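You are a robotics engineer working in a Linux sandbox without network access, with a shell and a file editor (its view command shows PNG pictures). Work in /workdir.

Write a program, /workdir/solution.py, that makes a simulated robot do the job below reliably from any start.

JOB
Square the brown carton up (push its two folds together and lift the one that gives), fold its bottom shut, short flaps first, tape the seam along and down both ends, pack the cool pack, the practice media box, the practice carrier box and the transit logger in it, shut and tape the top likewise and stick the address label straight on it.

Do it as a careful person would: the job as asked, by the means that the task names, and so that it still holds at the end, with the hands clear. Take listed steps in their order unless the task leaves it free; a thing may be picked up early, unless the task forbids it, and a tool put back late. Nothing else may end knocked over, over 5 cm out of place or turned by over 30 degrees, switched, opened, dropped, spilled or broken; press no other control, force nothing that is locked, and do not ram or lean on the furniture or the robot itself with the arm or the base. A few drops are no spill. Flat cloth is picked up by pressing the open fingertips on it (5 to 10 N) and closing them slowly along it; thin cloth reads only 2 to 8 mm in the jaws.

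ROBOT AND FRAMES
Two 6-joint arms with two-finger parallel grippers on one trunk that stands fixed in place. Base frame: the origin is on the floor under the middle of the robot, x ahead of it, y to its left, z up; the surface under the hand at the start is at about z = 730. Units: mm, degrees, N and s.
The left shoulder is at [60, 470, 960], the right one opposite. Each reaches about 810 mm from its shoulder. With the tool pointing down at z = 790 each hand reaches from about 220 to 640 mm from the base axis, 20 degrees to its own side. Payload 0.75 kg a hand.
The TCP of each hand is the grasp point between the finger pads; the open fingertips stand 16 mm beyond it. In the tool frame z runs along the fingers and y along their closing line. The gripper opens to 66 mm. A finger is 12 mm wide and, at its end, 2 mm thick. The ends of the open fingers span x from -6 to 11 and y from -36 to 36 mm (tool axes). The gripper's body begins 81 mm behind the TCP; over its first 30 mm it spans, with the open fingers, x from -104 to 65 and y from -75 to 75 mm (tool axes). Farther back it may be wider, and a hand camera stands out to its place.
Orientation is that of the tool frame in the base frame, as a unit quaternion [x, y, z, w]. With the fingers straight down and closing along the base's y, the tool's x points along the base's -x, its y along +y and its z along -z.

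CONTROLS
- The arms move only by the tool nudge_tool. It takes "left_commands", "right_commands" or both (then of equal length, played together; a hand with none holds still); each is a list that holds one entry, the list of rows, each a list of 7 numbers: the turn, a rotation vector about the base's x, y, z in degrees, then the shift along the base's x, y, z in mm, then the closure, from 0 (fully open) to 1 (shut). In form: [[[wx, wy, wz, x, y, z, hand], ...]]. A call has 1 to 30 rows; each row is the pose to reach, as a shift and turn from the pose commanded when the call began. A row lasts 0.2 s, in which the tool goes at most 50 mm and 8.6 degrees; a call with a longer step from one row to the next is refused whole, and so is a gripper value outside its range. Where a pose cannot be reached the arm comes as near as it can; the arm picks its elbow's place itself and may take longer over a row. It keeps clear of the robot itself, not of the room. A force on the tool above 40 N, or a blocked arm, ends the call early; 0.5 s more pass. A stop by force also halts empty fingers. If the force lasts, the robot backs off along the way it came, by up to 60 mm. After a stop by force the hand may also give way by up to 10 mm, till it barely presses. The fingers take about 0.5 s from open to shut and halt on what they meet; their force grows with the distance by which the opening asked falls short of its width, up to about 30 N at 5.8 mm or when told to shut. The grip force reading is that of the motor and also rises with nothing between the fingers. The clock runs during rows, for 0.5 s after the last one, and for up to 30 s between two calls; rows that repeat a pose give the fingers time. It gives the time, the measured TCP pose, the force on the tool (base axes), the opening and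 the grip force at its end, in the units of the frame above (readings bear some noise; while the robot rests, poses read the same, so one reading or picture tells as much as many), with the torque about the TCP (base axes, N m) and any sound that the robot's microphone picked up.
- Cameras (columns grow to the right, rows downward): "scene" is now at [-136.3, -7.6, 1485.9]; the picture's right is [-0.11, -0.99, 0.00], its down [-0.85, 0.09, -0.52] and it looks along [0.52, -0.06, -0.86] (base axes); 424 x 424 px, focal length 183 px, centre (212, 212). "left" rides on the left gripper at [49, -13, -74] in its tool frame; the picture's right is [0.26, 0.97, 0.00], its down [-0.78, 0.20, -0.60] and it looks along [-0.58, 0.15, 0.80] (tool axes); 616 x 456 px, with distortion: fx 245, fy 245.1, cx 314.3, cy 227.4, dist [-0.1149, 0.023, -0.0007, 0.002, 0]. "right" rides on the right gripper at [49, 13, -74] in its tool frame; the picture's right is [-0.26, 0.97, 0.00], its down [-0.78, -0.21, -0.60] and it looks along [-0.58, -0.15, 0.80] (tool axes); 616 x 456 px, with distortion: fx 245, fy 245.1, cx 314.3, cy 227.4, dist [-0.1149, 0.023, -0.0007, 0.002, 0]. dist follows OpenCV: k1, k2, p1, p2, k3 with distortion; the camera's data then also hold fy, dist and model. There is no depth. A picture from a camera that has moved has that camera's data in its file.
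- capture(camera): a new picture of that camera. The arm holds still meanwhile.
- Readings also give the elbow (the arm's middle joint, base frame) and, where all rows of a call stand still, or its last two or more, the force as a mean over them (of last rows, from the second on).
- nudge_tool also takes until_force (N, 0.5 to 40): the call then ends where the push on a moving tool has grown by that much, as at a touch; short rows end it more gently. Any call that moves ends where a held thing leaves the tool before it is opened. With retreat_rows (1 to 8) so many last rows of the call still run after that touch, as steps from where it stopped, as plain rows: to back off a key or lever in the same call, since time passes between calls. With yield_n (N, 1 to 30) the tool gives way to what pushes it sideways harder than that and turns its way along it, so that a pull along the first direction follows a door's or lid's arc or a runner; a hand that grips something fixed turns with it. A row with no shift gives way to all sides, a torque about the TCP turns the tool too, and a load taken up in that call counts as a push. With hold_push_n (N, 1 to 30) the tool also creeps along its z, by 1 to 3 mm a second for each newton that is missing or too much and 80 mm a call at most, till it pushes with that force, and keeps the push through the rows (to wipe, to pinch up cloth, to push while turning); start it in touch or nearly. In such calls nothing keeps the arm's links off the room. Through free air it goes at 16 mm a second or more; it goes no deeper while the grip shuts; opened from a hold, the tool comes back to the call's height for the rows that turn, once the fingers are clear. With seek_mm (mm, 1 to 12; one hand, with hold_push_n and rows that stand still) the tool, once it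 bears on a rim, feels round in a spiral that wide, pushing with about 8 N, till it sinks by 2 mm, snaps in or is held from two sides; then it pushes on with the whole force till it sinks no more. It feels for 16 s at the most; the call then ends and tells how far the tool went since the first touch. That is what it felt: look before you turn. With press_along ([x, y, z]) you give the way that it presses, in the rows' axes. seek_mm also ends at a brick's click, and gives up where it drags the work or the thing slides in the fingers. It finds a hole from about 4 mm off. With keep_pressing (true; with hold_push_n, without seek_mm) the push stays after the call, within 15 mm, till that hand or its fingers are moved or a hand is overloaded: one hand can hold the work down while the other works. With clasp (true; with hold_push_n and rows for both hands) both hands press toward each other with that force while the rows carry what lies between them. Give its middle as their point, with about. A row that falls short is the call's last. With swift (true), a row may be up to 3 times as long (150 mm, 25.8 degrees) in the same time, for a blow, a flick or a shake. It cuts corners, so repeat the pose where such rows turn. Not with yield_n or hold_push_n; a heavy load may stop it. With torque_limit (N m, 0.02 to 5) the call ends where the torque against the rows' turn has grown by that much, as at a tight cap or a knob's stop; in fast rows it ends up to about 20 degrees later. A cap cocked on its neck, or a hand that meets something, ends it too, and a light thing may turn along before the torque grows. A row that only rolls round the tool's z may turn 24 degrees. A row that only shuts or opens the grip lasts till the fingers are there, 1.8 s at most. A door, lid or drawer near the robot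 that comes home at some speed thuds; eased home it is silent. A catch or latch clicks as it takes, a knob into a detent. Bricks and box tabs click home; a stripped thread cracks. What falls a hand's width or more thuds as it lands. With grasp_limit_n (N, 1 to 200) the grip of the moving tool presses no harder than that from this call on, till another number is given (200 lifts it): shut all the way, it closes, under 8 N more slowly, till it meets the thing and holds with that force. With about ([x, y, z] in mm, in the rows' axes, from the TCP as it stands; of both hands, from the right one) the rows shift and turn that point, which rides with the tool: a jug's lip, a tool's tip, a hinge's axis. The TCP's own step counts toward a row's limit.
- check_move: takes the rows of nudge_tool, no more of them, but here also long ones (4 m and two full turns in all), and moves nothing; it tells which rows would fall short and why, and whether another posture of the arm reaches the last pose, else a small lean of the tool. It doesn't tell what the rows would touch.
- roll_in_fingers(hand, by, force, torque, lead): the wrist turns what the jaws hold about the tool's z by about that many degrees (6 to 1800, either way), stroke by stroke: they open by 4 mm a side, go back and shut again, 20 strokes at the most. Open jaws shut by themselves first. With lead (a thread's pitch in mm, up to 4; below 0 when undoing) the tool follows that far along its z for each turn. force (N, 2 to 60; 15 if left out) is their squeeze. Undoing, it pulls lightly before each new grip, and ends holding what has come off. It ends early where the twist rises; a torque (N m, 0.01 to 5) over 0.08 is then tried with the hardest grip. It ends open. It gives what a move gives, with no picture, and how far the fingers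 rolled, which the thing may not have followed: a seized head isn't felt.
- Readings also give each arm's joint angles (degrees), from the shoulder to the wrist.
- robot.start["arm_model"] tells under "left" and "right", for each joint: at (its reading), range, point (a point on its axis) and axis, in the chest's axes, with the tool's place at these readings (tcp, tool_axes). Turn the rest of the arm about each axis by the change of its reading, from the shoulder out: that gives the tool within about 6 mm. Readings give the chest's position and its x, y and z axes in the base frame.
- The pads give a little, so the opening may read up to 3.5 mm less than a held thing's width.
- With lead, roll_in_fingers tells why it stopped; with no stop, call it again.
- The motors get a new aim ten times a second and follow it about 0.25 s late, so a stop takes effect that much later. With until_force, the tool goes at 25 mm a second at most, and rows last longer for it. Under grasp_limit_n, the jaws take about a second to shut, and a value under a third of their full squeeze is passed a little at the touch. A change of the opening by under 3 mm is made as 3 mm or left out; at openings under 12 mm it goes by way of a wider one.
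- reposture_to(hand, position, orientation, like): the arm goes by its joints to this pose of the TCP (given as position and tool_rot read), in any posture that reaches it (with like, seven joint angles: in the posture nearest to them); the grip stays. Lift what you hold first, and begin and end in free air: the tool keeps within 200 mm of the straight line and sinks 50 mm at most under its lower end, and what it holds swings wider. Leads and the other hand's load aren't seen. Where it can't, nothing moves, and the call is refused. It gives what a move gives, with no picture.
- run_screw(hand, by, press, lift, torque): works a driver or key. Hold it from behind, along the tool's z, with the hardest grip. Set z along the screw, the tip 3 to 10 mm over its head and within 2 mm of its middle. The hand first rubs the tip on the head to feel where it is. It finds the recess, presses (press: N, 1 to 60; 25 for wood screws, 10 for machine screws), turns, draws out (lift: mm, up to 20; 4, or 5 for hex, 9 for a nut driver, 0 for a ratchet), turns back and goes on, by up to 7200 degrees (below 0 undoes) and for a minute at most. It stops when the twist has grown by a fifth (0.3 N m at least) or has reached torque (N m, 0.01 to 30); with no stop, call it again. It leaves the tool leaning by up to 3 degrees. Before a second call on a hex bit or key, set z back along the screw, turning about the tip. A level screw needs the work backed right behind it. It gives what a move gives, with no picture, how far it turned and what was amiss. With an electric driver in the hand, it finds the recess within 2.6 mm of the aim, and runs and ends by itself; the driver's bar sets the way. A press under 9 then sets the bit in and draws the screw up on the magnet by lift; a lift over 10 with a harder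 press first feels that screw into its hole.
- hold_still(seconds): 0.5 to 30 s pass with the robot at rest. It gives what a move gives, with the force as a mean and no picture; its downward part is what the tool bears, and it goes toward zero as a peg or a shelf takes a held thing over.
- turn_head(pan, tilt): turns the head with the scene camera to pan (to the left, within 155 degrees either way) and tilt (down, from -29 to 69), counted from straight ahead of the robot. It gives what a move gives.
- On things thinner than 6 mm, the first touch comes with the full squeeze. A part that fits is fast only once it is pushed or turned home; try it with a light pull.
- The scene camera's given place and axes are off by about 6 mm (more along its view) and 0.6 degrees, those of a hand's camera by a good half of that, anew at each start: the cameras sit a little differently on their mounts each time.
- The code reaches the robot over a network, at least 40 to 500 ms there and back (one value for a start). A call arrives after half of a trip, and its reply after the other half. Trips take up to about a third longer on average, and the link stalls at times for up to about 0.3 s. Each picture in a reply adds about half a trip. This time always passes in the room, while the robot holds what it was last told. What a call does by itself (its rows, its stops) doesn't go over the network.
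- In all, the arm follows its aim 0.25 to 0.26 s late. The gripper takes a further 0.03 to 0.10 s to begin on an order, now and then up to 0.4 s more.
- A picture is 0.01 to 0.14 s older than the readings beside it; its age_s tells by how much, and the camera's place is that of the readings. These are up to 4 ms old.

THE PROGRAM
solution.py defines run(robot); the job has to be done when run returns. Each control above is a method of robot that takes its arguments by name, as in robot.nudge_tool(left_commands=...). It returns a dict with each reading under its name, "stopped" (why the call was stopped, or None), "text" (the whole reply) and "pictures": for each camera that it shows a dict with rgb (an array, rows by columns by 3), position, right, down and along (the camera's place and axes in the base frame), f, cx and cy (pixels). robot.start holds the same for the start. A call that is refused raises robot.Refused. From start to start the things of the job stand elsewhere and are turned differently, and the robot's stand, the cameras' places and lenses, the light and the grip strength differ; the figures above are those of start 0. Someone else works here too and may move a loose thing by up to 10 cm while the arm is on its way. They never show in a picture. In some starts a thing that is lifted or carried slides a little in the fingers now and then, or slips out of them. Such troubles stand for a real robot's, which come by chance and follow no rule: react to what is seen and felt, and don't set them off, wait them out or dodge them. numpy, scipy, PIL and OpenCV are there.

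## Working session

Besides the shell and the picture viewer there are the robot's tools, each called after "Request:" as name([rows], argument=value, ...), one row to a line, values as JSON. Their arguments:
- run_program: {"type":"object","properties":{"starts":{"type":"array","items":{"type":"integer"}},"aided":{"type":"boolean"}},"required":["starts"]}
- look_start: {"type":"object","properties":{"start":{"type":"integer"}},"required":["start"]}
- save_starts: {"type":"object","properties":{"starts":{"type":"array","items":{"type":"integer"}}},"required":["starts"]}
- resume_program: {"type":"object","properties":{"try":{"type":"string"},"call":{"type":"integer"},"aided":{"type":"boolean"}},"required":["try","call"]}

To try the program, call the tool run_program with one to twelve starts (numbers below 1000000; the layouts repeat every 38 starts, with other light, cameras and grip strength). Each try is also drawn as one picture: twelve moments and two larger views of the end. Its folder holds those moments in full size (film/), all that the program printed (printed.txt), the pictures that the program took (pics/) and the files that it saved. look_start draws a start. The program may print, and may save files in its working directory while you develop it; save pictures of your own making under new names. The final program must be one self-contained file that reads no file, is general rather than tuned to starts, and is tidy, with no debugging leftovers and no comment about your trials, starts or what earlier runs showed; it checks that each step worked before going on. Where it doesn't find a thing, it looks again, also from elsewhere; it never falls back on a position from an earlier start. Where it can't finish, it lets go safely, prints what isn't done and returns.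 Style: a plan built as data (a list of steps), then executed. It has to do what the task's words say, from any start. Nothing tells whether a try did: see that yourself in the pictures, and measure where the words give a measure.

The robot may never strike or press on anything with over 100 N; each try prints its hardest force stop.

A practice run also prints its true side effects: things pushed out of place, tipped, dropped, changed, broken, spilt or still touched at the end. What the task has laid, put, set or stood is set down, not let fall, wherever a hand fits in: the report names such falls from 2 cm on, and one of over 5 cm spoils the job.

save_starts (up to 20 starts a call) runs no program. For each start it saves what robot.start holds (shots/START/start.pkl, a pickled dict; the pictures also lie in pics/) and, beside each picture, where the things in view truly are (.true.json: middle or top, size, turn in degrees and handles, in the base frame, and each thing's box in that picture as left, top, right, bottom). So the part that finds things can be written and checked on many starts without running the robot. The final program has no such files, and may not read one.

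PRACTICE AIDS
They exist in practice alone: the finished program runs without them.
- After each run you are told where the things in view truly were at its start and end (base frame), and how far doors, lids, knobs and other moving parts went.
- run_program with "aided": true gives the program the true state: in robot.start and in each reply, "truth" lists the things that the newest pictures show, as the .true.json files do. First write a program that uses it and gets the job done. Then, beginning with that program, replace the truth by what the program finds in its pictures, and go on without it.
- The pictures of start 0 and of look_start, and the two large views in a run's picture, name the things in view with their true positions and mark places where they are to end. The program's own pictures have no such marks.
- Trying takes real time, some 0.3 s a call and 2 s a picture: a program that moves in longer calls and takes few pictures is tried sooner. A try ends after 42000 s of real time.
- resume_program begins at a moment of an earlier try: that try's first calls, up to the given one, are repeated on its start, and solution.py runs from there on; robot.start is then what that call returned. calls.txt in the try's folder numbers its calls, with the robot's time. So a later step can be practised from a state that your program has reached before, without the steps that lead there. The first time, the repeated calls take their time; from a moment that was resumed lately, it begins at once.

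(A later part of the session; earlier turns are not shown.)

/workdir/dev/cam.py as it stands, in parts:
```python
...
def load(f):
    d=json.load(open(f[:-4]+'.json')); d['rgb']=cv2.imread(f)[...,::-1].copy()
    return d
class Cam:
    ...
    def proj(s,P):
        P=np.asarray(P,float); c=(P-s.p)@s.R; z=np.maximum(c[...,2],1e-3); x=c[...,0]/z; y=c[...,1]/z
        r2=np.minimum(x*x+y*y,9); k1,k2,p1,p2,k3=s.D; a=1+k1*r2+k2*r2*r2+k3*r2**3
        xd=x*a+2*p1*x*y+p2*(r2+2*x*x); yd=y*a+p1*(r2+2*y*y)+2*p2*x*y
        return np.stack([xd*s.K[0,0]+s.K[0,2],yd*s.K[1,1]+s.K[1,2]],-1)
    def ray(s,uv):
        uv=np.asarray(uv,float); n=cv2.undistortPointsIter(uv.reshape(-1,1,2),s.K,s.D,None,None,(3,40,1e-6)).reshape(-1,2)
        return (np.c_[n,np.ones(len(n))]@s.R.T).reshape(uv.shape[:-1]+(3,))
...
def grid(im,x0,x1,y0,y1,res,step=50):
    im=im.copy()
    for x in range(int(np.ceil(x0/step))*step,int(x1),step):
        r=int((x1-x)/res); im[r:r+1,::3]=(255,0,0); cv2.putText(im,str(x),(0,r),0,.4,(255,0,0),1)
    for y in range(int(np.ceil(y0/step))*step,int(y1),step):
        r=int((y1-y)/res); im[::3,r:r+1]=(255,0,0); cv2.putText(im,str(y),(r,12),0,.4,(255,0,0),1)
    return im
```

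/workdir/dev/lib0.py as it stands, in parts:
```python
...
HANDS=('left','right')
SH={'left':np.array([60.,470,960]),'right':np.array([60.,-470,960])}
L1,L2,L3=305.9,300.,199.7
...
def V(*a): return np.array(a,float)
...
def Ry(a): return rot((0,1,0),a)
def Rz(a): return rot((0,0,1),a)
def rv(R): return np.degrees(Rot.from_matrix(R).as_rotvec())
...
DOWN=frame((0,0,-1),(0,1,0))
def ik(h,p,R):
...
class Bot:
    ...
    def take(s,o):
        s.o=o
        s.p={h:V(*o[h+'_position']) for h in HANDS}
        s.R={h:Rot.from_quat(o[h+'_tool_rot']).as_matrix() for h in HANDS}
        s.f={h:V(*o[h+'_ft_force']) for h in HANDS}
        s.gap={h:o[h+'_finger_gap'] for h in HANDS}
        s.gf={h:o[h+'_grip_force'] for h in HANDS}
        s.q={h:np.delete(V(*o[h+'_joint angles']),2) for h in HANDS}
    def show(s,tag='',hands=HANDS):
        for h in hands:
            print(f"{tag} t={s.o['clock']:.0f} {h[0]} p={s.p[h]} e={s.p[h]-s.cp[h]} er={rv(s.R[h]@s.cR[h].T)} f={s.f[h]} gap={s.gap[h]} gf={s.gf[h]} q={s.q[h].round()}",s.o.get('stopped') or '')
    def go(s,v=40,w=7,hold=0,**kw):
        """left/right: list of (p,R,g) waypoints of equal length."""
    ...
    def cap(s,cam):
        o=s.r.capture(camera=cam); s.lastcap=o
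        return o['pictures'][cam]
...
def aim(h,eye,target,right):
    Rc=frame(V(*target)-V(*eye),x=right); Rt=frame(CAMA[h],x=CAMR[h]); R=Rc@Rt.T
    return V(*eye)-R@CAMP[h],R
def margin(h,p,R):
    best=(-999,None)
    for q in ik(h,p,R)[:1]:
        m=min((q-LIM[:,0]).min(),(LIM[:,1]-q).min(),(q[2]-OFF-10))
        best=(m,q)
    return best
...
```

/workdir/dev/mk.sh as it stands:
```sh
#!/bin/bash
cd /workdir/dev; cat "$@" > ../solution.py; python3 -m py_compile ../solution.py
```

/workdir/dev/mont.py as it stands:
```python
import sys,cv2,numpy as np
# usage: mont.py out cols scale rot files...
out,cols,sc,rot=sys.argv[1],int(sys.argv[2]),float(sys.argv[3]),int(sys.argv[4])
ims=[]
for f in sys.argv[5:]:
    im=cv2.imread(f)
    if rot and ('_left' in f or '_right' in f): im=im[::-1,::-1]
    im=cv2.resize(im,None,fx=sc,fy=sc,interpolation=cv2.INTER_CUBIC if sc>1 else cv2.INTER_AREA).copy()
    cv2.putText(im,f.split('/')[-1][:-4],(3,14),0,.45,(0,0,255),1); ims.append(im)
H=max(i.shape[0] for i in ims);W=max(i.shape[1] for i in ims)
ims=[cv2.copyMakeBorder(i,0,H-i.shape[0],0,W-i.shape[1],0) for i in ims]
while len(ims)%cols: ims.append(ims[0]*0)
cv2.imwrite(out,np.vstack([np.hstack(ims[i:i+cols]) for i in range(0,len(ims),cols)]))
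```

View /workdir/tmp/a.png

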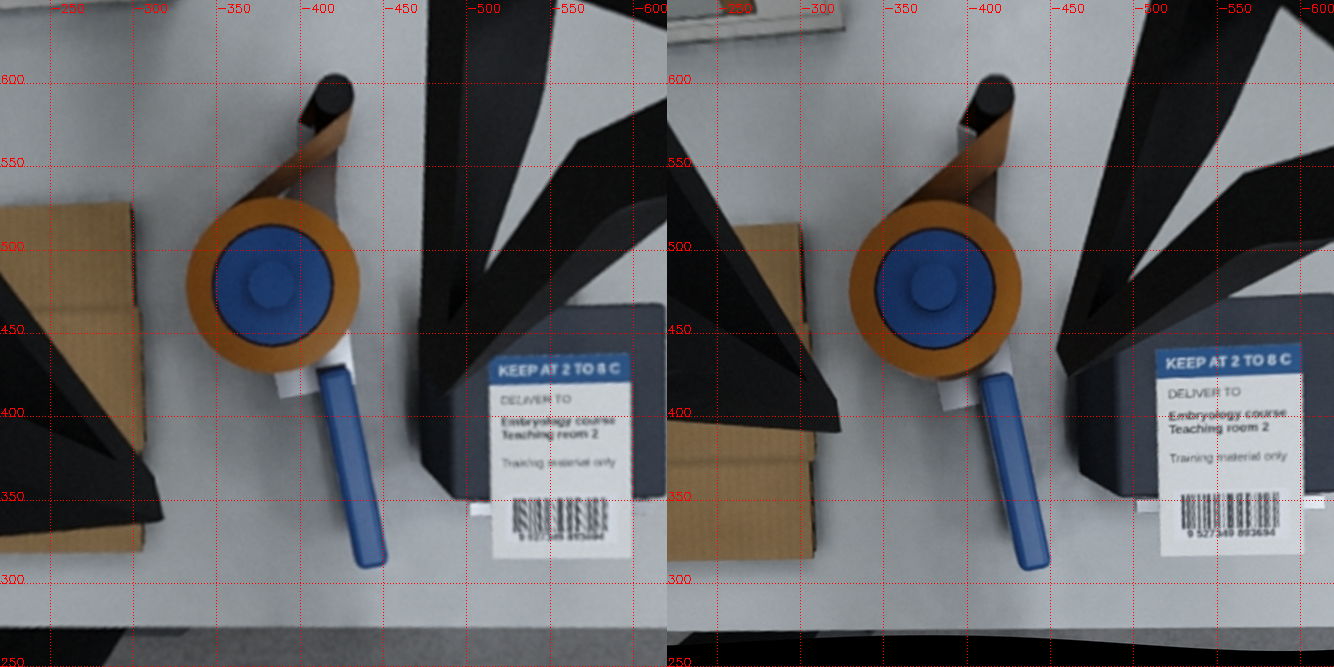

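```bash
cd /workdir/dev; cat > e3.py <<'EOF'
def run(robot):
    b=Bot(robot); rng=np.random.default_rng(1); log=[]
    park={'left':V(250,380,1050),'right':V(250,-380,1050)}
    b.go(left=(park['left'],DOWN),right=(park['right'],DOWN))
    def shot(h,tag):
        p=b.cap(h); log.append(dict(h=h,tag=tag,pic=p,q=dict(b.q),p=dict(b.p),R=dict(b.R),cp=dict(b.cp),cR=dict(b.cR),f=dict(b.f),truth=b.lastcap.get('truth'),gap=dict(b.gap)))
    shot('scene','s')
    p,R=aim('left',(380,230,1010),(380,-60,1010),(0,1,0) if 0 else (-1,0,0))
    b.go(left=(p,R),right=(V(380,-60,960),DOWN)); shot('left','g')
    b.go(right=(V(380,-60,960),Rz(90)@DOWN,1.)); shot('left','g'); shot('right','closed')
    b.go(left=(park['left'],DOWN),right=(park['right'],DOWN,0.))
    for h in HANDS:
        sg=1 if h=='left' else -1; n=0
        while n<16:
            eye=V(rng.uniform(230,520),sg*rng.uniform(-50,400)-40,rng.uniform(930,1120)); tg=V(rng.uniform(400,650),rng.uniform(-200,100),760)
            a=rng.uniform(0,360); p,R=aim(h,eye,tg,(np.cos(np.radians(a)),np.sin(np.radians(a)),0)); m,q=margin(h,p,R)
            if m<12 or p[2]<880 or p[0]>540 or abs(q[3])>100 or q[4]<20 or abs(q[5])>140 or R[2,2]>0.1 or (p-R[:,2]*200)[2]<950: continue
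            try: b.take(robot.reposture_to(hand=h,position=list(p),orientation=list(Rot.from_matrix(R).as_quat()),like=list(np.insert(q,2,0))))
            except robot.Refused as e: print(e); continue
            b.cp[h],b.cR[h]=p,R; n+=1; shot(h,'cal')
        b.take(robot.reposture_to(hand=h,position=list(park[h]),orientation=[0,1,0,0],like=list(np.insert(margin(h,park[h],DOWN)[1],2,0)))); b.cp[h],b.cR[h]=park[h],DOWN
    print(b.o['text'][:300])
    pickle.dump(log,open('cal.pkl','wb'))
    print('.'*1500)
EOF
./mk.sh lib0.py e3.py
```

```text
(no output)
```

Request:
run_program(starts=[3,41], aided=true)

```text
start 3: the program ran to its end; ended at 109 s after 74 calls; force stops 0; side effects: none; picture: runs/005_start3/film.png
truly, at the start (base frame, mm): brown carton middle [420.0, -15.0, 732.0], turned -90.0 degrees; cool pack middle [367.0, 174.0, 742.0], turned 162.0 degrees; brown carton inside top [375.0, -15.0, 808.0], turned -90.0 degrees; practice media box middle [363.0, 392.0, 749.0], turned -106.0 degrees; practice carrier box middle [549.0, 256.0, 743.0], turned -108.0 degrees; transit logger middle [432.0, 276.0, 739.0], turned 107.0 degrees; address label middle [375.0, -535.0, 806.0], turned -90.0 degrees; brown carton back bottom flap middle [331.0, -165.0, 741.0], turned to 0.0 degrees (shut 90.0, open 0.0); brown carton back wall middle [420.0, -165.0, 741.0], turned to 178.0 degrees (shut 90.0, open 0.0); brown carton front bottom flap middle [331.0, -15.0, 732.0], turned to 0.0 degrees (shut 90.0, open 0.0); brown carton left bottom flap middle [335.0, 20.0, 738.0], turned to 0.0 degrees (shut 90.0, open 0.0); brown carton left wall middle [420.0, 20.0, 738.0], turned to 2.0 degrees (shut 90.0, open 0.0); brown carton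 back top flap middle [509.0, -165.0, 741.0], turned to 0.0 degrees (shut 90.0, open 0.0); brown carton front top flap middle [509.0, -15.0, 732.0], turned to 0.0 degrees (shut 90.0, open 0.0); brown carton left top flap middle [505.0, 20.0, 738.0], turned to 0.0 degrees (shut 90.0, open 0.0); blue tape gun middle [444.0, -391.0, 759.0], turned 10.0 degrees
truly, at the end (base frame, mm): brown carton middle [420.0, -15.0, 732.0], turned -90.0 degrees; cool pack middle [367.0, 174.0, 742.0], turned 162.0 degrees; brown carton inside top [375.0, -15.0, 808.0], turned -90.0 degrees; practice media box middle [363.0, 392.0, 749.0], turned -106.0 degrees; practice carrier box middle [549.0, 256.0, 743.0], turned -108.0 degrees; transit logger middle [432.0, 276.0, 739.0], turned 107.0 degrees; address label middle [375.0, -535.0, 806.0], turned -90.0 degrees; label feeder middle [401.0, -535.0, 767.0], turned -90.0 degrees; blue tape gun middle [444.0, -391.0, 759.0], turned 10.0 degrees; brown carton back bottom flap middle [331.0, -165.0, 741.0], turned to 0.0 degrees (shut 90.0, open 0.0); brown carton back wall middle [420.0, -165.0, 741.0], turned to 178.0 degrees (shut 90.0, open 0.0)
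truly, parts that move: brown carton back bottom flap turns from 90 (shut) to 0 (open) degrees: 0 at the start, 0 to 0 on the way, 0 at the end; brown carton back wall turns from 90 (shut) to 0 (open) degrees: 178 at the start, 178 to 178 on the way, 178 at the end; brown carton front bottom flap turns from 90 (shut) to 0 (open) degrees: 0 at the start, 0 to 0 on the way, 0 at the end; brown carton left bottom flap turns from 90 (shut) to 0 (open) degrees: 0 at the start, 0 to 0 on the way, 0 at the end; brown carton left wall turns from 90 (shut) to 0 (open) degrees: 2 at the start, 2 to 2 on the way, 2 at the end; brown carton back top flap turns from 90 (shut) to 0 (open) degrees: 0 at the start, 0 to 0 on the way, 0 at the end; brown carton front top flap turns from 90 (shut) to 0 (open) degrees: 0 at the start, 0 to 0 on the way, 0 at the end; brown carton left top flap turns from 90 (shut) to 0 (open) degrees: 0 at the start, 0 to 0 on the way, 0 at the end
clock: 108.9
left_position: [251.2, 378.6, 1047.0]
left_tool_rot: [0.004, 1.0, 0.003, -0.005]
left_ft_force: [4.2, -2.5, 1.6]
left_moment: [-0.14, -0.19, -0.05]
left_finger_gap: 66.0
left_grip_force: 0.0
left_joint angles: [25.5, -27.5, 0.0, 118.8, 0.0, 89.4, 25.1]
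left_elbow: [-17.0, 506.9, 1253.8]
............................................................................................................................................................................................................................................................................................................................................................................................................................................................................................................................................................................................................................................................................................................................................................................................................................................................................................................................................................................................................................................................................................................................................................................................................................................................................................................................................................................................................................................................................................................................................................

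start 41: the program ran to its end; ended at 116 s after 74 calls; force stops 0; side effects: none; picture: runs/005_start41/film.png
truly, at the start (base frame, mm): brown carton middle [420.0, -15.0, 732.0], turned -90.0 degrees; cool pack middle [367.0, 174.0, 742.0], turned 162.0 degrees; brown carton inside top [375.0, -15.0, 808.0], turned -90.0 degrees; practice media box middle [363.0, 392.0, 749.0], turned -106.0 degrees; practice carrier box middle [549.0, 256.0, 743.0], turned -108.0 degrees; transit logger middle [432.0, 276.0, 739.0], turned 107.0 degrees; address label middle [375.0, -535.0, 806.0], turned -90.0 degrees; brown carton back bottom flap middle [331.0, -165.0, 741.0], turned to 0.0 degrees (shut 90.0, open 0.0); brown carton back wall middle [420.0, -165.0, 741.0], turned to 178.0 degrees (shut 90.0, open 0.0); brown carton front bottom flap middle [331.0, -15.0, 732.0], turned to 0.0 degrees (shut 90.0, open 0.0); brown carton left bottom flap middle [335.0, 20.0, 738.0], turned to 0.0 degrees (shut 90.0, open 0.0); brown carton back top flap middle [509.0, -165.0, 741.0], turned to 0.0 degrees (shut 90.0, open 0.0); brown carton left wall middle [420.0, 20.0, 738.0], turned to 2.0 degrees (shut 90.0, open 0.0); brown carton left top flap middle [505.0, 20.0, 738.0], turned to 0.0 degrees (shut 90.0, open 0.0); brown carton front top flap middle [509.0, -15.0, 732.0], turned to 0.0 degrees (shut 90.0, open 0.0); blue tape gun middle [444.0, -391.0, 759.0], turned 10.0 degrees
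truly, at the end (base frame, mm): brown carton middle [420.0, -15.0, 732.0], turned -90.0 degrees; cool pack middle [367.0, 174.0, 742.0], turned 162.0 degrees; brown carton inside top [375.0, -15.0, 808.0], turned -90.0 degrees; practice media box middle [363.0, 392.0, 749.0], turned -106.0 degrees; practice carrier box middle [549.0, 256.0, 743.0], turned -108.0 degrees; transit logger middle [432.0, 276.0, 739.0], turned 107.0 degrees; address label middle [375.0, -535.0, 806.0], turned -90.0 degrees; label feeder middle [401.0, -535.0, 767.0], turned -90.0 degrees; blue tape gun middle [444.0, -391.0, 759.0], turned 10.0 degrees; brown carton right bottom flap middle [335.0, -200.0, 734.0], turned to -0.0 degrees (shut 90.0, open 0.0); brown carton back bottom flap middle [331.0, -165.0, 741.0], turned to 0.0 degrees (shut 90.0, open 0.0); brown carton back wall middle [420.0, -165.0, 741.0], turned to 178.0 degrees (shut 90.0, open 0.0)
truly, parts that move: brown carton back bottom flap turns from 90 (shut) to 0 (open) degrees: 0 at the start, 0 to 0 on the way, 0 at the end; brown carton back wall turns from 90 (shut) to 0 (open) degrees: 178 at the start, 178 to 178 on the way, 178 at the end; brown carton front bottom flap turns from 90 (shut) to 0 (open) degrees: 0 at the start, 0 to 0 on the way, 0 at the end; brown carton left bottom flap turns from 90 (shut) to 0 (open) degrees: 0 at the start, 0 to 0 on the way, 0 at the end; brown carton back top flap turns from 90 (shut) to 0 (open) degrees: 0 at the start, 0 to 0 on the way, 0 at the end; brown carton left wall turns from 90 (shut) to 0 (open) degrees: 2 at the start, 2 to 2 on the way, 2 at the end; brown carton left top flap turns from 90 (shut) to 0 (open) degrees: 0 at the start, 0 to 0 on the way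, 0 at the end; brown carton front top flap turns from 90 (shut) to 0 (open) degrees: 0 at the start, 0 to 0 on the way, 0 at the end
clock: 116.0
left_position: [251.3, 379.1, 1047.6]
left_tool_rot: [0.003, 1.0, 0.003, -0.005]
left_ft_force: [4.7, -3.9, 1.2]
left_moment: [-0.14, -0.2, -0.01]
left_finger_gap: 66.0
left_grip_force: 0.1
left_joint angles: [25.4, -27.5, 0.0, 118.7, 0.0, 89.5, 25.1]
left_elbow: [-17.0, 507.1, 1253.9]

............................................................................................................................................................................................................................................................................................................................................................................................................................................................................................................................................................................................................................................................................................................................................................................................................................................................................................................................................................................................................................................................................................................................................................................................................................................................................................................................................................................................................................................................................................................................................................
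```

```bash
cd /workdir; ls runs/005_start3; python3 dev/mont.py tmp/a.png 3 .85 1 $(ls runs/005_start3/pics/*.png | sed -n '5,7p')
python3 - <<'EOF'
import cv2
im=cv2.imread('/workdir/tmp/a.png'); cv2.imwrite('/workdir/tmp/a.png',(255*(im/255.)**.6).astype('uint8')); print(cv2.__version__, hasattr(cv2,'SIFT_create'))
EOF
```

```text
cal.pkl
calls.txt
film
film.png
pics
printed.txt
solution.py
4.12.0 True
```

View /workdir/tmp/a.png

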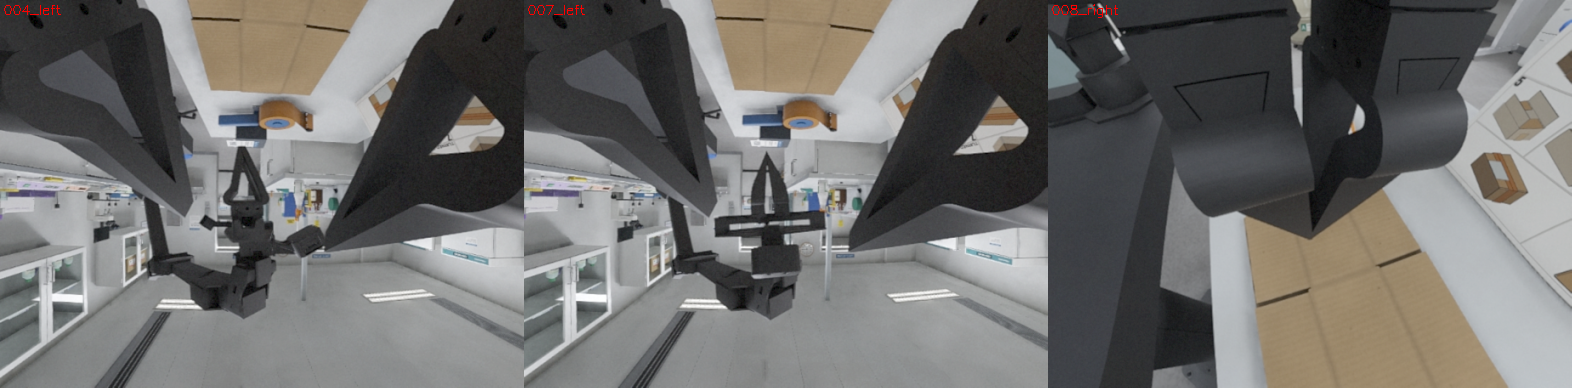

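```bash
cd /workdir/dev; python3 - <<'EOF'
from cam import *
log=pickle.load(open('../runs/005_start3/cal.pkl','rb'))
out=[]
for k,ax,off in ((1,0,0),(2,1,0)):
    e=log[k]; c=Cam(e['pic']); p=e['p']['right']; R=e['R']['right']
    res=.4
    A,Z=np.meshgrid(np.arange(-130,130,res),np.arange(-230,40,res))
    P=p+A[...,None]*R[:,ax]+Z[...,None]*R[:,2]
    uv=c.proj(P).astype('float32'); im=cv2.remap(c.im,uv[...,0],uv[...,1],cv2.INTER_CUBIC); im=(255*(im/255.)**.55).astype('uint8')
    for a in range(-125,130,25):
        r=int((a+130)/res); im[::3,r]=(255,0,0); cv2.putText(im,str(a),(r,12),0,.4,(255,0,0),1)
    for a in range(-225,40,25):
        r=int((a+230)/res); im[r,::3]=(255,0,0); cv2.putText(im,str(a),(0,r),0,.4,(255,0,0),1)
    out.append(im)
cv2.imwrite('../tmp/a.png',np.hstack(out)[...,::-1])
EOF
```

```text
(no output)
```

View /workdir/tmp/a.png

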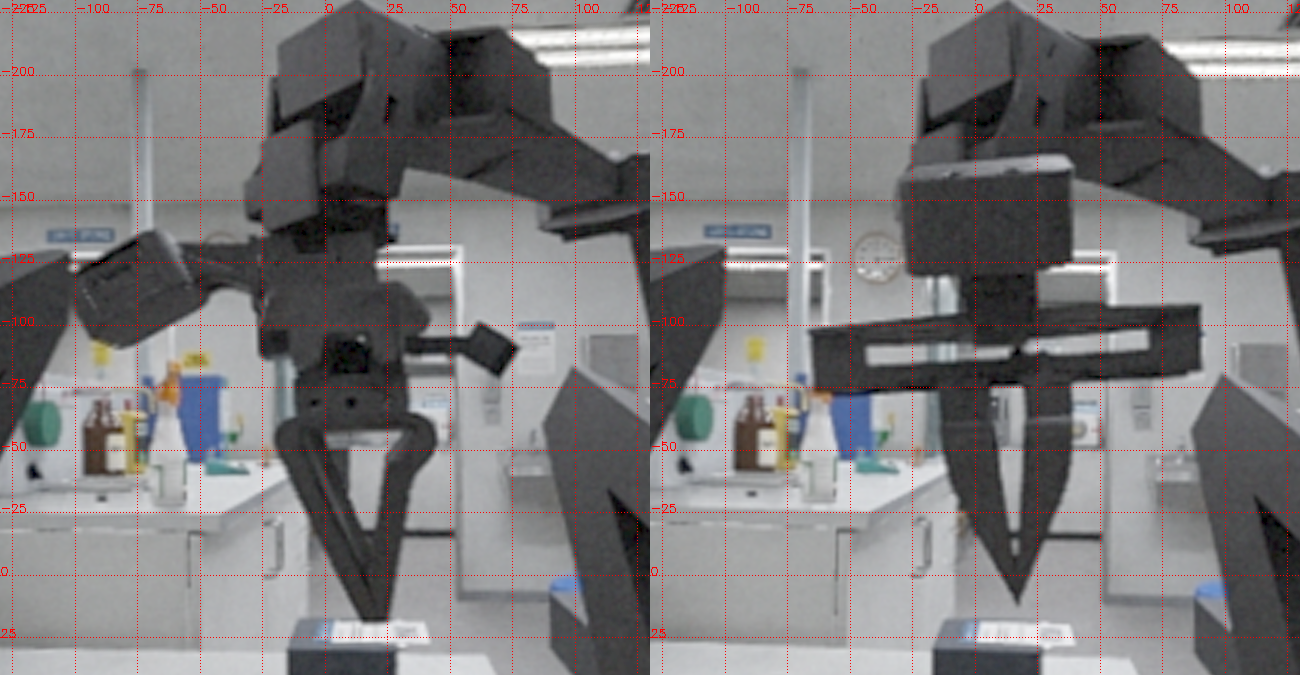

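```bash
cd /workdir/dev; cat > ba.py <<'EOF'
import sys
from cam import *
from scipy.optimize import least_squares
from scipy.sparse import lil_matrix
run=sys.argv[1]
log=[e for e in pickle.load(open(f'../runs/{run}/cal.pkl','rb')) if e['tag']=='cal']
cams=[Cam(e['pic']) for e in log]
# finger masks: pixels dark in all the pictures of a hand
mask={}
for h in HANDS:
    g=np.array([c.im.max(2) for c,e in zip(cams,log) if e['h']==h]); mask[h]=cv2.erode((np.percentile(g,75,axis=0)>85).astype('uint8'),np.ones((9,9)))
sift=cv2.SIFT_create(contrastThreshold=.015)
F=[]
for c,e in zip(cams,log):
    g=cv2.resize(cv2.cvtColor(c.im,cv2.COLOR_RGB2GRAY),None,fx=2,fy=2,interpolation=cv2.INTER_CUBIC)
    k,d=sift.detectAndCompute(g,cv2.resize(mask[e['h']],None,fx=2,fy=2)); uv=np.array([p.pt for p in k])/2-.375
    r=c.ray(uv)@c.R; F.append((uv,d,r[:,:2]/r[:,2:]))
bf=cv2.BFMatcher(); M=[]
for i in range(len(cams)):
    for j in range(i):
        m=[a for a,b in bf.knnMatch(F[i][1],F[j][1],k=2) if a.distance<.75*b.distance]
        if len(m)<15: continue
        a=np.array([x.queryIdx for x in m]); b=np.array([x.trainIdx for x in m])
        ra=cams[i].ray(F[i][0][a]); rb=cams[j].ray(F[j][0][b]); n=np.cross(cams[j].p-cams[i].p,ra); n/=np.linalg.norm(n,axis=1)[:,None]
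        ok=abs((n*rb).sum(1))/np.linalg.norm(rb,axis=1)<.2; a,b=a[ok],b[ok]
        if len(a)<12: continue
        E,inl=cv2.findEssentialMat(F[i][2][a],F[j][2][b],np.eye(3),cv2.RANSAC,.999,.8/245); inl=inl.ravel()>0
        if inl.sum()>=12: M.append((i,j,F[i][2][a[inl]][:120],F[j][2][b[inl]][:120]))
print(len(M),'pairs',np.bincount([m[0] for m in M]+[m[1] for m in M]))
pickle.dump((M,[{k:v for k,v in e.items() if k!='pic'} for e in log],[(c.p,c.R) for c in cams]),open(f'../tmp/{run}_m.pkl','wb'))
EOF
cat > ba2.py <<'EOF'
import sys
from cam import *
from scipy.optimize import least_squares
run=sys.argv[1]
M,log,C=pickle.load(open(f'../tmp/{run}_m.pkl','rb'))
I=np.concatenate([[m[0]]*len(m[2]) for m in M]); J=np.concatenate([[m[1]]*len(m[2]) for m in M])
A=np.concatenate([np.c_[m[2],np.ones(len(m[2]))] for m in M]); B=np.concatenate([np.c_[m[3],np.ones(len(m[3]))] for m in M])
A/=np.linalg.norm(A,axis=1)[:,None]; B/=np.linalg.norm(B,axis=1)[:,None]
P0=np.array([c[0] for c in C]); R0=np.array([c[1] for c in C]); N=len(C)
def epi(P,R):
    a=np.einsum('nij,nj->ni',R[I],A); b=np.einsum('nij,nj->ni',R[J],B); t=P[J]-P[I]
    na=np.cross(t,a); nb=np.cross(t,b)
    return 245*(na*b).sum(1)/np.sqrt((na**2).sum(1)+(nb**2).sum(1))
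def poses(x):
    x=x.reshape(N,6); return P0+x[:,:3],Rot.from_rotvec(np.radians(x[:,3:])).as_matrix()@R0
def res(x): return np.r_[epi(*poses(x)),(x.reshape(N,6)/[8,8,8,3,3,3]).ravel()*.3]
if __name__=='__main__':
    x=np.zeros(N*6)
    for sc in (8,2,.5):
        x=least_squares(res,x,loss='cauchy' if sc<8 else 'soft_l1',f_scale=sc,max_nfev=12,x_scale=np.tile([5,5,5,1,1,1],N)).x
    P,R=poses(x); e=epi(P,R); print('median px',np.median(abs(e)))
    for i,l in enumerate(log):
        h=l['h']; Rt=R[i]@R0[i].T@l['R'][h]; pt=P[i]+R[i]@R0[i].T@(l['p'][h]-P0[i])
        print(h[0],'q',l['q'][h].round().astype(int),'dTCP',pt-l['p'][h],'dR',x.reshape(N,6)[i,3:],'tool',l['R'][h].T@x.reshape(N,6)[i,3:],((I==i)|(J==i)).sum())
    pickle.dump((P,R),open(f'../tmp/{run}_p.pkl','wb'))
EOF
time python3 ba.py 005_start3; time python3 ba2.py 005_start3
```

```text
381 pairs [20 27 26 30 27 10 18 23 29 23 18 25 26 28 26 30 22 27 27 23 27 25 26 28 18 16 25 24 29  6 28 25]
median px 0.130193002915306
l q [32 28 86 55 54 95] dTCP [1.6 2.9 2.7] dR [-1.4 -1.5  1.6] tool [2.1 1.5 0.1] 499
l q [ 29  31  64  16  78 -86] dTCP [-2.1 -3.1  2.3] dR [-2.4 -1.6  0.1] tool [-2.4 -1.6  0.5] 1195
l q [ 81  15 115 -71  66 -24] dTCP [-3.3  2.2 -6.6] dR [-0.3  2.4 -0.6] tool [ 0.7 -2.4  0.1] 1878
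l q [ 64  28  80 -63  51 -95] dTCP [-6.5  0.8 -6.9] dR [-0.9  0.8 -1.4] tool [-1.8 -0.6 -0.2] 1554
l q [ 66  27  68 -19  59 115] dTCP [-2.7  1.3  0.3] dR [-1.8  0.6 -1. ] tool [ 1.   1.9 -0.1] 1282
l q [40 51 56 65 68 63] dTCP [1.5 2.9 3.5] dR [-1.7 -1.   1.8] tool [2.6 0.3 0.5] 199
l q [  48   52   44    4   61 -128] dTCP [-5.4 -0.2  1.8] dR [-2.7 -0.7 -0.3] tool [-2.8  0.4 -0.1] 302
l q [46 48 51 18 62 94] dTCP [-1.6  1.4  2.7] dR [-2.  -1.   0.2] tool [2.  1.  0.1] 448
l q [  9  21 104  75  87   4] dTCP [ 4.1 -0.1  0.6] dR [-0.2 -1.9  2.4] tool [ 1.6 -2.4  1.2] 1238
l q [ 33  22  74 -10  64 -82] dTCP [-2.3 -2.6  1. ] dR [-2.1 -1.2 -0.8] tool [-2.1 -1.5  0. ] 880
l q [ 39  38  70  22  62 -44] dTCP [ 0.5 -2.1  3.7] dR [-2.2 -1.4  0.7] tool [-0.9 -2.5  0. ] 639
l q [ 30  12 104  19  50 -43] dTCP [ 2.5 -1.8  3.6] dR [-1.7 -1.8  0.8] tool [-1.  -2.4 -0.3] 1431
l q [ 71  32  83 -49  72   7] dTCP [-2.   0.8 -5.3] dR [-1.2  1.5 -1. ] tool [ 1.6 -1.6  0.2] 1300
l q [ 42  15  93  -4  54 -66] dTCP [-1.5 -3.3  1.3] dR [-2.3 -1.  -0.3] tool [-1.8 -1.9 -0.2] 1486
l q [ -2  -2 133  74  85 -11] dTCP [ 6.   0.  -0.7] dR [ 0.5 -2.   2.5] tool [ 0.9 -2.8  1.2] 1035
l q [ 31  44  66  57  66 -16] dTCP [3.3 1.2 4.8] dR [-1.3 -1.6  1.8] tool [ 0.5 -2.7  0.4] 1699
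r q [ 31   0 130   1  25 -48] dTCP [-0.7  2.5  0. ] dR [ 2.4  2.  -2.3] tool [-1.6 -1.   3.4] 849
r q [ 78  27  90 -62  78 -30] dTCP [ 1.1 -6.5 -5.2] dR [ 0.6  2.  -3. ] tool [-3.2 -0.3  1.6] 1990
r q [ 10  44  57  51 114 -16] dTCP [4.1 1.2 6.8] dR [ 3.5  1.2 -1. ] tool [-3.6 -0.9 -0.9] 1033
r q [ 48 -41 157 -70  38 -19] dTCP [-0.6 -2.1 -7.7] dR [ 1.9  2.  -2.6] tool [-2.1  0.4  3.1] 1416
r q [ 38  -1 132  44  20  -4] dTCP [2.8 1.2 1.9] dR [ 2.6  1.6 -2.2] tool [-1.7 -0.   3.3] 1797
r q [ 0 31 97 94 87 26] dTCP [ 5.2 -4.9  5.9] dR [ 3.2  0.1 -2. ] tool [-3.2  2.   0.4] 1107
r q [ 57  14 109 -21  48  49] dTCP [ 0.5 -1.   0.2] dR [ 1.3  1.7 -2.6] tool [-0.9  1.4  2.9] 1746
r q [ 54  13 100   8  25  96] dTCP [ 2.7 -4.7 -1.7] dR [ 1.   2.1 -2.2] tool [0.3 0.2 3.2] 1488
r q [  8  14 127  79  55 -19] dTCP [7.9 1.3 6.8] dR [ 3.3  0.5 -2.7] tool [-3.6 -0.3  2.3] 556
r q [  6  24 121  83  66  34] dTCP [9.3 0.2 8.3] dR [ 2.5  0.6 -2.7] tool [-2.3  2.3  1.7] 304
r q [ -6  24  99  51  84 -29] dTCP [5.3 4.3 6.4] dR [ 3.8  0.3 -2. ] tool [-4.  -1.4  0.7] 1636
r q [ 62   6 115 -55  61 -23] dTCP [-2.2 -3.8 -5. ] dR [ 1.1  2.  -2.9] tool [-2.9 -0.1  2.4] 1639
r q [ 61  39  75 -65  71 -35] dTCP [-1.  -6.  -4.5] dR [ 1.4  2.1 -2.9] tool [-3.2 -0.6  1.9] 1861
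r q [53 33 62  5 87 99] dTCP [-18.9 -23.1   1. ] dR [ 2.5 -0.2  2.4] tool [-1.6  1.5 -2.6] 98
r q [ 72  35  77 -53  92 -24] dTCP [-0.8 -3.7 -4.9] dR [ 0.9  2.1 -2.7] tool [-3.3 -0.2  1. ] 1778
r q [ 24 -10 131  21  38 -40] dTCP [0.3 5.3 0.6] dR [ 3.1  1.7 -1.8] tool [-2.2 -1.4  3. ] 1475
real	0m30.968s
user	0m41.225s
sys	0m1.144s

real	0m21.700s
user	0m29.737s
sys	0m0.493s
```

```bash
cd /workdir/dev; python3 ba.py 005_start41 >/dev/null; cat > ba3.py <<'EOF'
import sys
from ba2 import *
def chain(h,q):
    sg=-1 if h=='left' else 1
    R1=Rz(sg*q[0]); Ru=R1@Ry(q[1]); e=SH[h]+Ru@V(59.7,0,300); R3=R1@Ry(q[1]+q[2]); w=e+R3@V(0,0,L2)
    R4=R3@Rz(sg*q[3]); R5=R4@Ry(q[4]); R=R5@Rz(sg*q[5]); p=w+R@V(0,0,L3)
    ax=[V(0,0,sg),R1[:,1],R1[:,1],sg*R3[:,2],R4[:,1],sg*R[:,2]]; pt=[SH[h],SH[h],e,e,w,w]
    ms=[(1,.79,SH[h]+Ru@V(20,0,226)),(2,.32,e+R3[:,2]*106),(3,.41,e+R3[:,2]*251),(4,.115,w+R[:,2]*47),(5,.8,w+R@V(-18,0,100))]
    tau=V(*[sum(np.cross(c-pt[j],V(0,0,-9.81*m))@ax[j]/1000 for k,m,c in ms if k>=j) for j in range(6)])
    return p,R,tau
base=[chain(l['h'],l['q'][l['h']]) for l in log]
def model(x,mode):
    P=[];RR=[];out=[]
    for i,l in enumerate(log):
        h=l['h']; y=x[:30] if h=='left' else x[30:60]; p0,Rq,tau=base[i]
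        dq=y[:6]+y[6:12]*tau+y[12:18]*np.tanh(tau/.05)
        p,R,_=chain(h,l['q'][h]+dq); D=R@Rq.T
        pt=l['p'][h]+p-p0; Rt=D@l['R'][h]
        pt=pt+Rt@y[24:27]
        P.append(pt+Rt@(l['R'][h].T@(P0[i]-l['p'][h])+y[18:21])); RR.append(Rt@Rot.from_rotvec(np.radians(y[21:24])).as_matrix()@l['R'][h].T@R0[i]); out.append((pt-l['p'][h],rv(D),dq))
    return np.array(P),np.array(RR),out
Pb,Rb=poses(np.zeros(N*6))
for mode,(sc_,sb) in {'off':(1e-4,1e-4),'comp':(1,1e-4),'both':(1,1)}.items():
    sig=np.tile(np.r_[[2]*6,V(1e-4,.3,.3,1,1,1)*sc_,V(1e-4,1e-4,.5,.5,.5,.5)*sb,[2]*3,[.3]*3,[1e-4]*6],2)
    free=sig>1e-3
    def full(z): x=np.zeros(60); x[free]=z*sig[free]; return x
    z=np.zeros(free.sum())
    for sc in (8,2,.5): z=least_squares(lambda z:np.r_[epi(*model(full(z),0)[:2]),z*.5],z,loss='cauchy' if sc<8 else 'soft_l1',f_scale=sc,max_nfev=8).x
    x=full(z); P,R,out=model(x,0); print(mode,'median px',np.median(abs(epi(P,R))).round(3))
    np.set_printoptions(precision=2)
    for k,h in enumerate(HANDS): y=x[30*k:]; print('  ',h,'off',y[:6],'comp',y[7:12],'back',y[14:18],'cam',y[18:24])
print(np.array([o[0] for o in out])[::3].T)
EOF
python3 ba3.py 005_start3; python3 ba3.py 005_start41
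```

```text
off median px 0.196
   left off [  0.06  -0.18  -0.11   1.71  -2.07 -25.18] comp [0. 0. 0. 0. 0.] back [0. 0. 0. 0.] cam [-10.96 -18.39   4.51  -0.27   0.11 -24.08]
   right off [-1.75 -0.31  0.36  2.59  1.09 -2.73] comp [0. 0. 0. 0. 0.] back [0. 0. 0. 0.] cam [-0.18  1.62 -4.06 -0.32 -0.42  2.94]
comp median px 0.176
   left off [  0.02  -0.61   0.07   1.7   -1.94 -19.44] comp [ 0.01 -0.02  0.06  0.04  0.04] back [0. 0. 0. 0.] cam [ -7.49 -14.18   3.82  -0.27   0.03 -18.26]
   right off [-1.63 -0.73  0.27  2.53  1.17 -0.14] comp [ 0.02  0.04 -0.37 -0.18  0.16] back [0. 0. 0. 0.] cam [ 0.   -0.31 -3.85 -0.31 -0.47  0.33]
both median px 0.164
   left off [  0.05  -0.63   0.08   1.69  -1.95 -19.86] comp [ 0.01 -0.02  0.08  0.05 -0.73] back [ 0.   -0.   -0.    0.07] cam [ -7.72 -14.48   3.8   -0.26   0.04 -18.7 ]
   right off [-1.62 -0.55  0.29  2.54  1.22  0.19] comp [ 0.01  0.01 -0.59 -0.11  0.6 ] back [ 0.02  0.12 -0.05 -0.03] cam [ 0.4  -0.5  -4.3  -0.3  -0.53  0.01]
[[  6.47  -4.08   0.58   1.6   -3.91   6.41   1.91   6.45   7.19   0.73   3.21]
 [ -3.6   -6.48  -8.49  -8.26  -6.69  -4.79  -8.42 -13.97  -5.74 -14.94 -13.91]
 [  8.15   1.56   8.71   6.41  -0.94   8.48  10.97  12.57   9.01  -2.68  -2.04]]
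off median px 0.204
   left off [ 0.07 -0.1  -0.09  1.68 -2.09 -1.  ] comp [0. 0. 0. 0. 0.] back [0. 0. 0. 0.] cam [-2.15  2.58 -0.67 -0.05  0.05 -0.02]
   right off [-1.7  -0.21  0.28  2.61  0.99 -0.12] comp [0. 0. 0. 0. 0.] back [0. 0. 0. 0.] cam [ 0.77  1.58  6.75 -0.15 -0.22 -0.01]
comp median px 0.171
   left off [ 0.07 -0.57 -0.12  1.65 -1.94 -1.02] comp [0.01 0.04 0.1  0.03 0.2 ] back [0. 0. 0. 0.] cam [-1.79  3.3  -1.46 -0.02 -0.01  0.05]
   right off [-1.55 -0.72  0.45  2.56  1.09 -0.04] comp [ 0.03 -0.01 -0.48 -0.23 -0.29] back [0. 0. 0. 0.] cam [ 0.48  1.6   6.5  -0.18 -0.31 -0.07]
both median px 0.167
   left off [ 0.06 -0.64 -0.08  1.65 -1.96 -1.02] comp [ 0.01  0.05  0.19  0.04 -1.38] back [-0.01 -0.04  0.    0.15] cam [-1.81  3.34 -1.57 -0.01  0.    0.05]
   right off [-1.54 -0.65  0.43  2.56  1.12  0.04] comp [ 0.02 -0.03 -0.6  -0.24 -0.15] back [ 0.03  0.06 -0.01 -0.01] cam [ 0.69  1.63  6.28 -0.17 -0.34 -0.14]
[[  6.05  -4.41   0.25   1.21  -4.12   6.03   1.86   6.39   6.95   0.47   2.87]
 [ -3.33  -6.22  -8.34  -8.06  -6.45  -4.52  -7.5  -13.33  -5.34 -14.17 -13.25]
 [  7.9    1.36   8.61   6.14  -0.92   8.25  10.96  12.61   8.96  -2.57  -2.13]]
```

```bash
cd /workdir/dev; cat > e4.py <<'EOF'
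def run(robot):
    b=Bot(robot); rng=np.random.default_rng(1); log=[]
    def rec(tag): log.append(dict(tag=tag,o={k:v for k,v in b.o.items() if k not in('pictures','truth')},cp=dict(b.cp),cR=dict(b.cR)))
    b.go(left=(V(250,380,1050),DOWN),right=(V(250,-380,1050),DOWN)); rec('m')
    for i in range(50):
        W={}
        for h in HANDS:
            sg=1 if h=='left' else -1
            if i%5==0: 
                while 1:
                    p=V(rng.uniform(280,520),sg*rng.uniform(170,400),rng.uniform(920,1100)); R=Rot.from_rotvec(rng.normal(size=3)*.45).as_matrix()@Rz(-sg*30)@DOWN
                    m,q=margin(h,p,R)
                    if m>15 and q[4]>35 and abs(q[3])<70 and abs(q[5])<110: break
            else:
                sc=[0,20,8,3,1.5][i%5]; p=b.cp[h]+rng.normal(size=3)*sc; R=Rot.from_rotvec(rng.normal(size=3)*sc*.004).as_matrix()@b.cR[h]
            W[h]=(p,R)
        b.go(**W); rec('m')
    b.take(robot.hold_still(seconds=3)); rec('still')
    b.go(left=(V(250,380,1050),DOWN),right=(V(250,-380,1050),DOWN)); rec('m')
    b.go(right=[(V(420,-200,900),DOWN,1.),(V(420,-200,790),DOWN,1.)]); rec('m')
    for z in range(770,735,-5):
        b.go(right=(V(420,-200,z),)); rec('press'); b.show('p',['right'])
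    for y in (-195,-190,-180,-170):
        b.go(right=(V(420,y,740),)); rec('press'); b.show('p',['right'])
    b.go(right=(V(420,-170,800),)); rec('m')
    b.go(right=(V(420,-170,730),),until_force=6); rec('uf'); print(b.o['text'][:200]); b.show('p',['right'])
    b.go(right=(V(420,-170,800),)); rec('m')
    pickle.dump(log,open('servo.pkl','wb'))
EOF
./mk.sh lib0.py e4.py
```

```text
(no output)
```

Request:
run_program(starts=[3])

```text
start 3: the program ran to its end; ended at 93 s after 68 calls; force stops 0; side effects: none; picture: runs/006_start3/film.png
truly, at the start (base frame, mm): brown carton middle [420.0, -15.0, 732.0], turned -90.0 degrees; cool pack middle [367.0, 174.0, 742.0], turned 162.0 degrees; brown carton inside top [375.0, -15.0, 808.0], turned -90.0 degrees; practice media box middle [363.0, 392.0, 749.0], turned -106.0 degrees; practice carrier box middle [549.0, 256.0, 743.0], turned -108.0 degrees; transit logger middle [432.0, 276.0, 739.0], turned 107.0 degrees; address label middle [375.0, -535.0, 806.0], turned -90.0 degrees; brown carton back bottom flap middle [331.0, -165.0, 741.0], turned to 0.0 degrees (shut 90.0, open 0.0); brown carton back wall middle [420.0, -165.0, 741.0], turned to 178.0 degrees (shut 90.0, open 0.0); brown carton front bottom flap middle [331.0, -15.0, 732.0], turned to 0.0 degrees (shut 90.0, open 0.0); brown carton left bottom flap middle [335.0, 20.0, 738.0], turned to 0.0 degrees (shut 90.0, open 0.0); brown carton left wall middle [420.0, 20.0, 738.0], turned to 2.0 degrees (shut 90.0, open 0.0); brown carton back top flap middle [509.0, -165.0, 741.0], turned to 0.0 degrees (shut 90.0, open 0.0); brown carton front top flap middle [509.0, -15.0, 732.0], turned to 0.0 degrees (shut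 90.0, open 0.0); brown carton left top flap middle [505.0, 20.0, 738.0], turned to 0.0 degrees (shut 90.0, open 0.0); blue tape gun middle [444.0, -391.0, 759.0], turned 10.0 degrees
truly, at the end (base frame, mm): brown carton middle [441.0, 8.0, 732.0], turned -96.0 degrees; cool pack middle [367.0, 174.0, 742.0], turned 162.0 degrees; brown carton inside top [397.0, 13.0, 809.0], turned -96.0 degrees; practice media box middle [363.0, 392.0, 749.0], turned -106.0 degrees; practice carrier box middle [549.0, 256.0, 743.0], turned -108.0 degrees; transit logger middle [432.0, 276.0, 739.0], turned 107.0 degrees; address label middle [375.0, -535.0, 806.0], turned -90.0 degrees; brown carton back wall middle [425.0, -141.0, 741.0], turned to 178.0 degrees (shut 90.0, open 0.0); brown carton back bottom flap middle [337.0, -132.0, 741.0], turned to 0.0 degrees (shut 90.0, open 0.0); brown carton back top flap middle [513.0, -151.0, 741.0], turned to 0.0 degrees (shut 90.0, open 0.0); brown carton front bottom flap middle [353.0, 18.0, 732.0], turned to -0.0 degrees (shut 90.0, open 0.0); blue tape gun middle [444.0, -391.0, 759.0], turned 10.0 degrees; brown carton front top flap middle [529.0, -2.0, 732.0], turned to -0.0 degrees (shut 90.0, open 0.0); brown carton left wall middle [445.0, 43.0, 738.0], turned to 2.0 degrees (shut 90.0, open 0.0); brown carton left bottom flap middle [360.0, 52.0, 738.0], turned to 0.0 degrees (shut 90.0, open 0.0); brown carton left top flap middle [529.0, 34.0, 738.0], turned to 0.0 degrees (shut 90.0, open 0.0)
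truly, parts that move: brown carton back bottom flap turns from 90 (shut) to 0 (open) degrees: 0 at the start, 0 to 0 on the way, 0 at the end; brown carton back wall turns from 90 (shut) to 0 (open) degrees: 178 at the start, 178 to 178 on the way, 178 at the end; brown carton front bottom flap turns from 90 (shut) to 0 (open) degrees: 0 at the start, 0 to 0 on the way, -0 at the end; brown carton left bottom flap turns from 90 (shut) to 0 (open) degrees: 0 at the start, 0 to 0 on the way, 0 at the end; brown carton left wall turns from 90 (shut) to 0 (open) degrees: 2 at the start, 2 to 2 on the way, 2 at the end; brown carton back top flap turns from 90 (shut) to 0 (open) degrees: 0 at the start, 0 to 0 on the way, 0 at the end; brown carton front top flap turns from 90 (shut) to 0 (open) degrees: 0 at the start, 0 to 0 on the way, -0 at the end; brown carton left top flap turns from 90 (shut) to 0 (open) degrees: 0 at the start, 0 to 0 on the way, 0 at the end
p t=79 r p=[ 417.9 -202.1  776.7] e=[-2.1 -2.1  6.7] er=[ 0.7 -0.5  0.1] f=[1.2 0.  3.3] gap=0.0 gf=24.2 q=[37. 34. 97.  0. 48. 36.] 
p t=80 r p=[ 418.3 -202.2  771.3] e=[-1.7 -2.2  6.3] er=[ 0.8 -0.5  0.1] f=[0.7 1.2 3.1] gap=0.0 gf=24.3 q=[37. 35. 97.  0. 47. 36.] 
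p t=81 r p=[ 417.7 -202.4  765.4] e=[-2.3 -2.4  5.4] er=[ 0.7 -0.5  0.1] f=[-1.1 -0.3  2.5] gap=0.0 gf=23.8 q=[37. 36. 97.  0. 47. 36.] 
p t=82 r p=[ 417.5 -202.3  760.5] e=[-2.5 -2.3  5.5] er=[ 0.6 -0.3  0.1] f=[-0.6  0.   2. ] gap=0.0 gf=23.9 q=[37. 36. 97.  0. 46. 36.] 
p t=82 r p=[ 417.6 -202.5  755.7] e=[-2.4 -2.5  5.7] er=[ 0.6 -0.3  0. ] f=[-1.4 -0.7  3.9] gap=0.0 gf=23.5 q=[37. 37. 97.  0. 46. 36.] 
p t=83 r p=[ 418.2 -202.   754.8] e=[-1.8 -2.   9.8] er=[ 0.8 -0.5  0. ] f=[-4.  -3.6 12.2] gap=0.0 gf=24.1 q=[37. 37. 97.  0. 45. 36.] 
p t=84 r p=[ 418.4 -201.9  754.6] e=[-1.6 -1.9 14.6] er=[ 0.8 -0.6  0. ] f=[-9.7 -7.9 22.2] gap=0.0 gf=24.2 q=[37. 37. 97.  0. 45. 36.] 
p t=85 r p=[ 421.3 -199.4  754.6] e=[ 1.3 -4.4 14.6] er=[ 0.9 -0.7  0. ] f=[-11.   -9.3  22.3] gap=0.0 gf=24.1 q=[37. 38. 96.  0. 45. 36.] 
p t=86 r p=[ 423.7 -196.8  754.7] e=[ 3.7 -6.8 14.7] er=[ 0.8 -0.7 -0.3] f=[-9.5 -9.6 21.3] gap=0.0 gf=24.6 q=[37. 38. 95.  0. 46. 37.] 
p t=87 r p=[ 427.1 -190.5  754.5] e=[  7.1 -10.5  14.5] er=[ 0.8 -0.9 -0.9] f=[-7.3 -9.4 21.1] gap=0.0 gf=24.1 q=[37. 39. 93.  0. 47. 38.] 
p t=88 r p=[ 430.7 -182.3  754.7] e=[ 10.7 -12.3  14.7] er=[ 0.7 -1.  -1.3] f=[ -7.3 -10.2  20. ] gap=0.0 gf=24.2 q=[38. 40. 91.  0. 48. 39.] 
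clock: 92.2
left_position: [250.0, 378.8, 1054.6]
left_tool_rot: [0.001, 1.0, -0.004, -0.001]
left_ft_force: [2.9, -0.7, 2.3]
left_moment: [0.05, 0.21, -0.04]
left_finger_gap: 66.0
left_grip_force: 0.
p t=92 r p=[ 420.1 -170.7  754.8] e=[0. 0. 0.] er=[0. 0. 0.] f=[0.9 1.3 3.9] gap=0.0 gf=23.9 q=[40. 40. 91.  0. 48. 39.] stopped in row 2 (right hand): the force on the tool changed by as much as was asked; the commanded pose now lies on the row's line, as far along as the tool got
```

```bash
cd /workdir/dev; cat > servo.py <<'EOF'
from lib0 import *
np.set_printoptions(precision=2)
log=pickle.load(open('../runs/006_start3/servo.pkl','rb'))
def jac(h,q):
    sg=-1 if h=='left' else 1
    R1=Rz(sg*q[0]); Ru=R1@Ry(q[1]); e=SH[h]+Ru@V(59.7,0,300); R3=R1@Ry(q[1]+q[2]); w=e+R3@V(0,0,L2)
    R4=R3@Rz(sg*q[3]); R5=R4@Ry(q[4]); R=R5@Rz(sg*q[5]); p=w+R@V(0,0,L3)
    ax=[V(0,0,sg),R1[:,1],R1[:,1],sg*R3[:,2],R4[:,1],sg*R[:,2]]; pt=[SH[h],SH[h],e,e,w,w]
    return np.array([np.r_[np.cross(a,p-c)/1000,a] for a,c in zip(ax,pt)]).T
import matplotlib; matplotlib.use('Agg'); import matplotlib.pyplot as plt
fig,A=plt.subplots(2,6,figsize=(16,5.5))
for h in HANDS:
    E=[];T=[];D=[];prev=None
    for l in log:
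        o=l['o']; qm=ik(h,V(*o[h+'_position']),Rot.from_quat(o[h+'_tool_rot']).as_matrix())[0]; qc=ik(h,l['cp'][h],l['cR'][h])[0]
        if l['tag']=='uf': break
        if prev is not None: E.append(qc-qm); T.append(jac(h,qm).T@np.r_[o[h+'_ft_force'],o[h+'_moment']]); D.append(qc-prev)
        prev=qm
    E,T,D=map(np.array,(E,T,D))
    for j in range(6):
        A[0,j].plot(E[:,j],T[:,j],'.'); A[1,j].plot(np.sign(D[:,j])*np.sqrt(abs(D[:,j])),E[:,j],'.')
        k=np.polyfit(np.radians(E[:,j]),T[:,j],1); print(h,j,k,(T[:,j]-np.polyval(k,np.radians(E[:,j]))).std())
for a in A.ravel(): a.grid()
plt.tight_layout(); plt.savefig('../tmp/a.png',dpi=85)
EOF
python3 servo.py; grep -h "stopped\|note" ../runs/006_start3/printed.txt | head
```

```text
p t=92 r p=[ 420.1 -170.7  754.8] e=[0. 0. 0.] er=[0. 0. 0.] f=[0.9 1.3 3.9] gap=0.0 gf=23.9 q=[40. 40. 91.  0. 48. 39.] stopped in row 2 (right hand): the force on the tool changed by as much as was asked; the commanded pose now lies on the row's line, as far along as the tool gotTraceback (most recent call last):
  File "/workdir/dev/servo.py", line 10, in <module>
    import matplotlib; matplotlib.use('Agg'); import matplotlib.pyplot as plt
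    ^^^^^^^^^^^^^^^^^
ModuleNotFoundError: No module named 'matplotlib'
```

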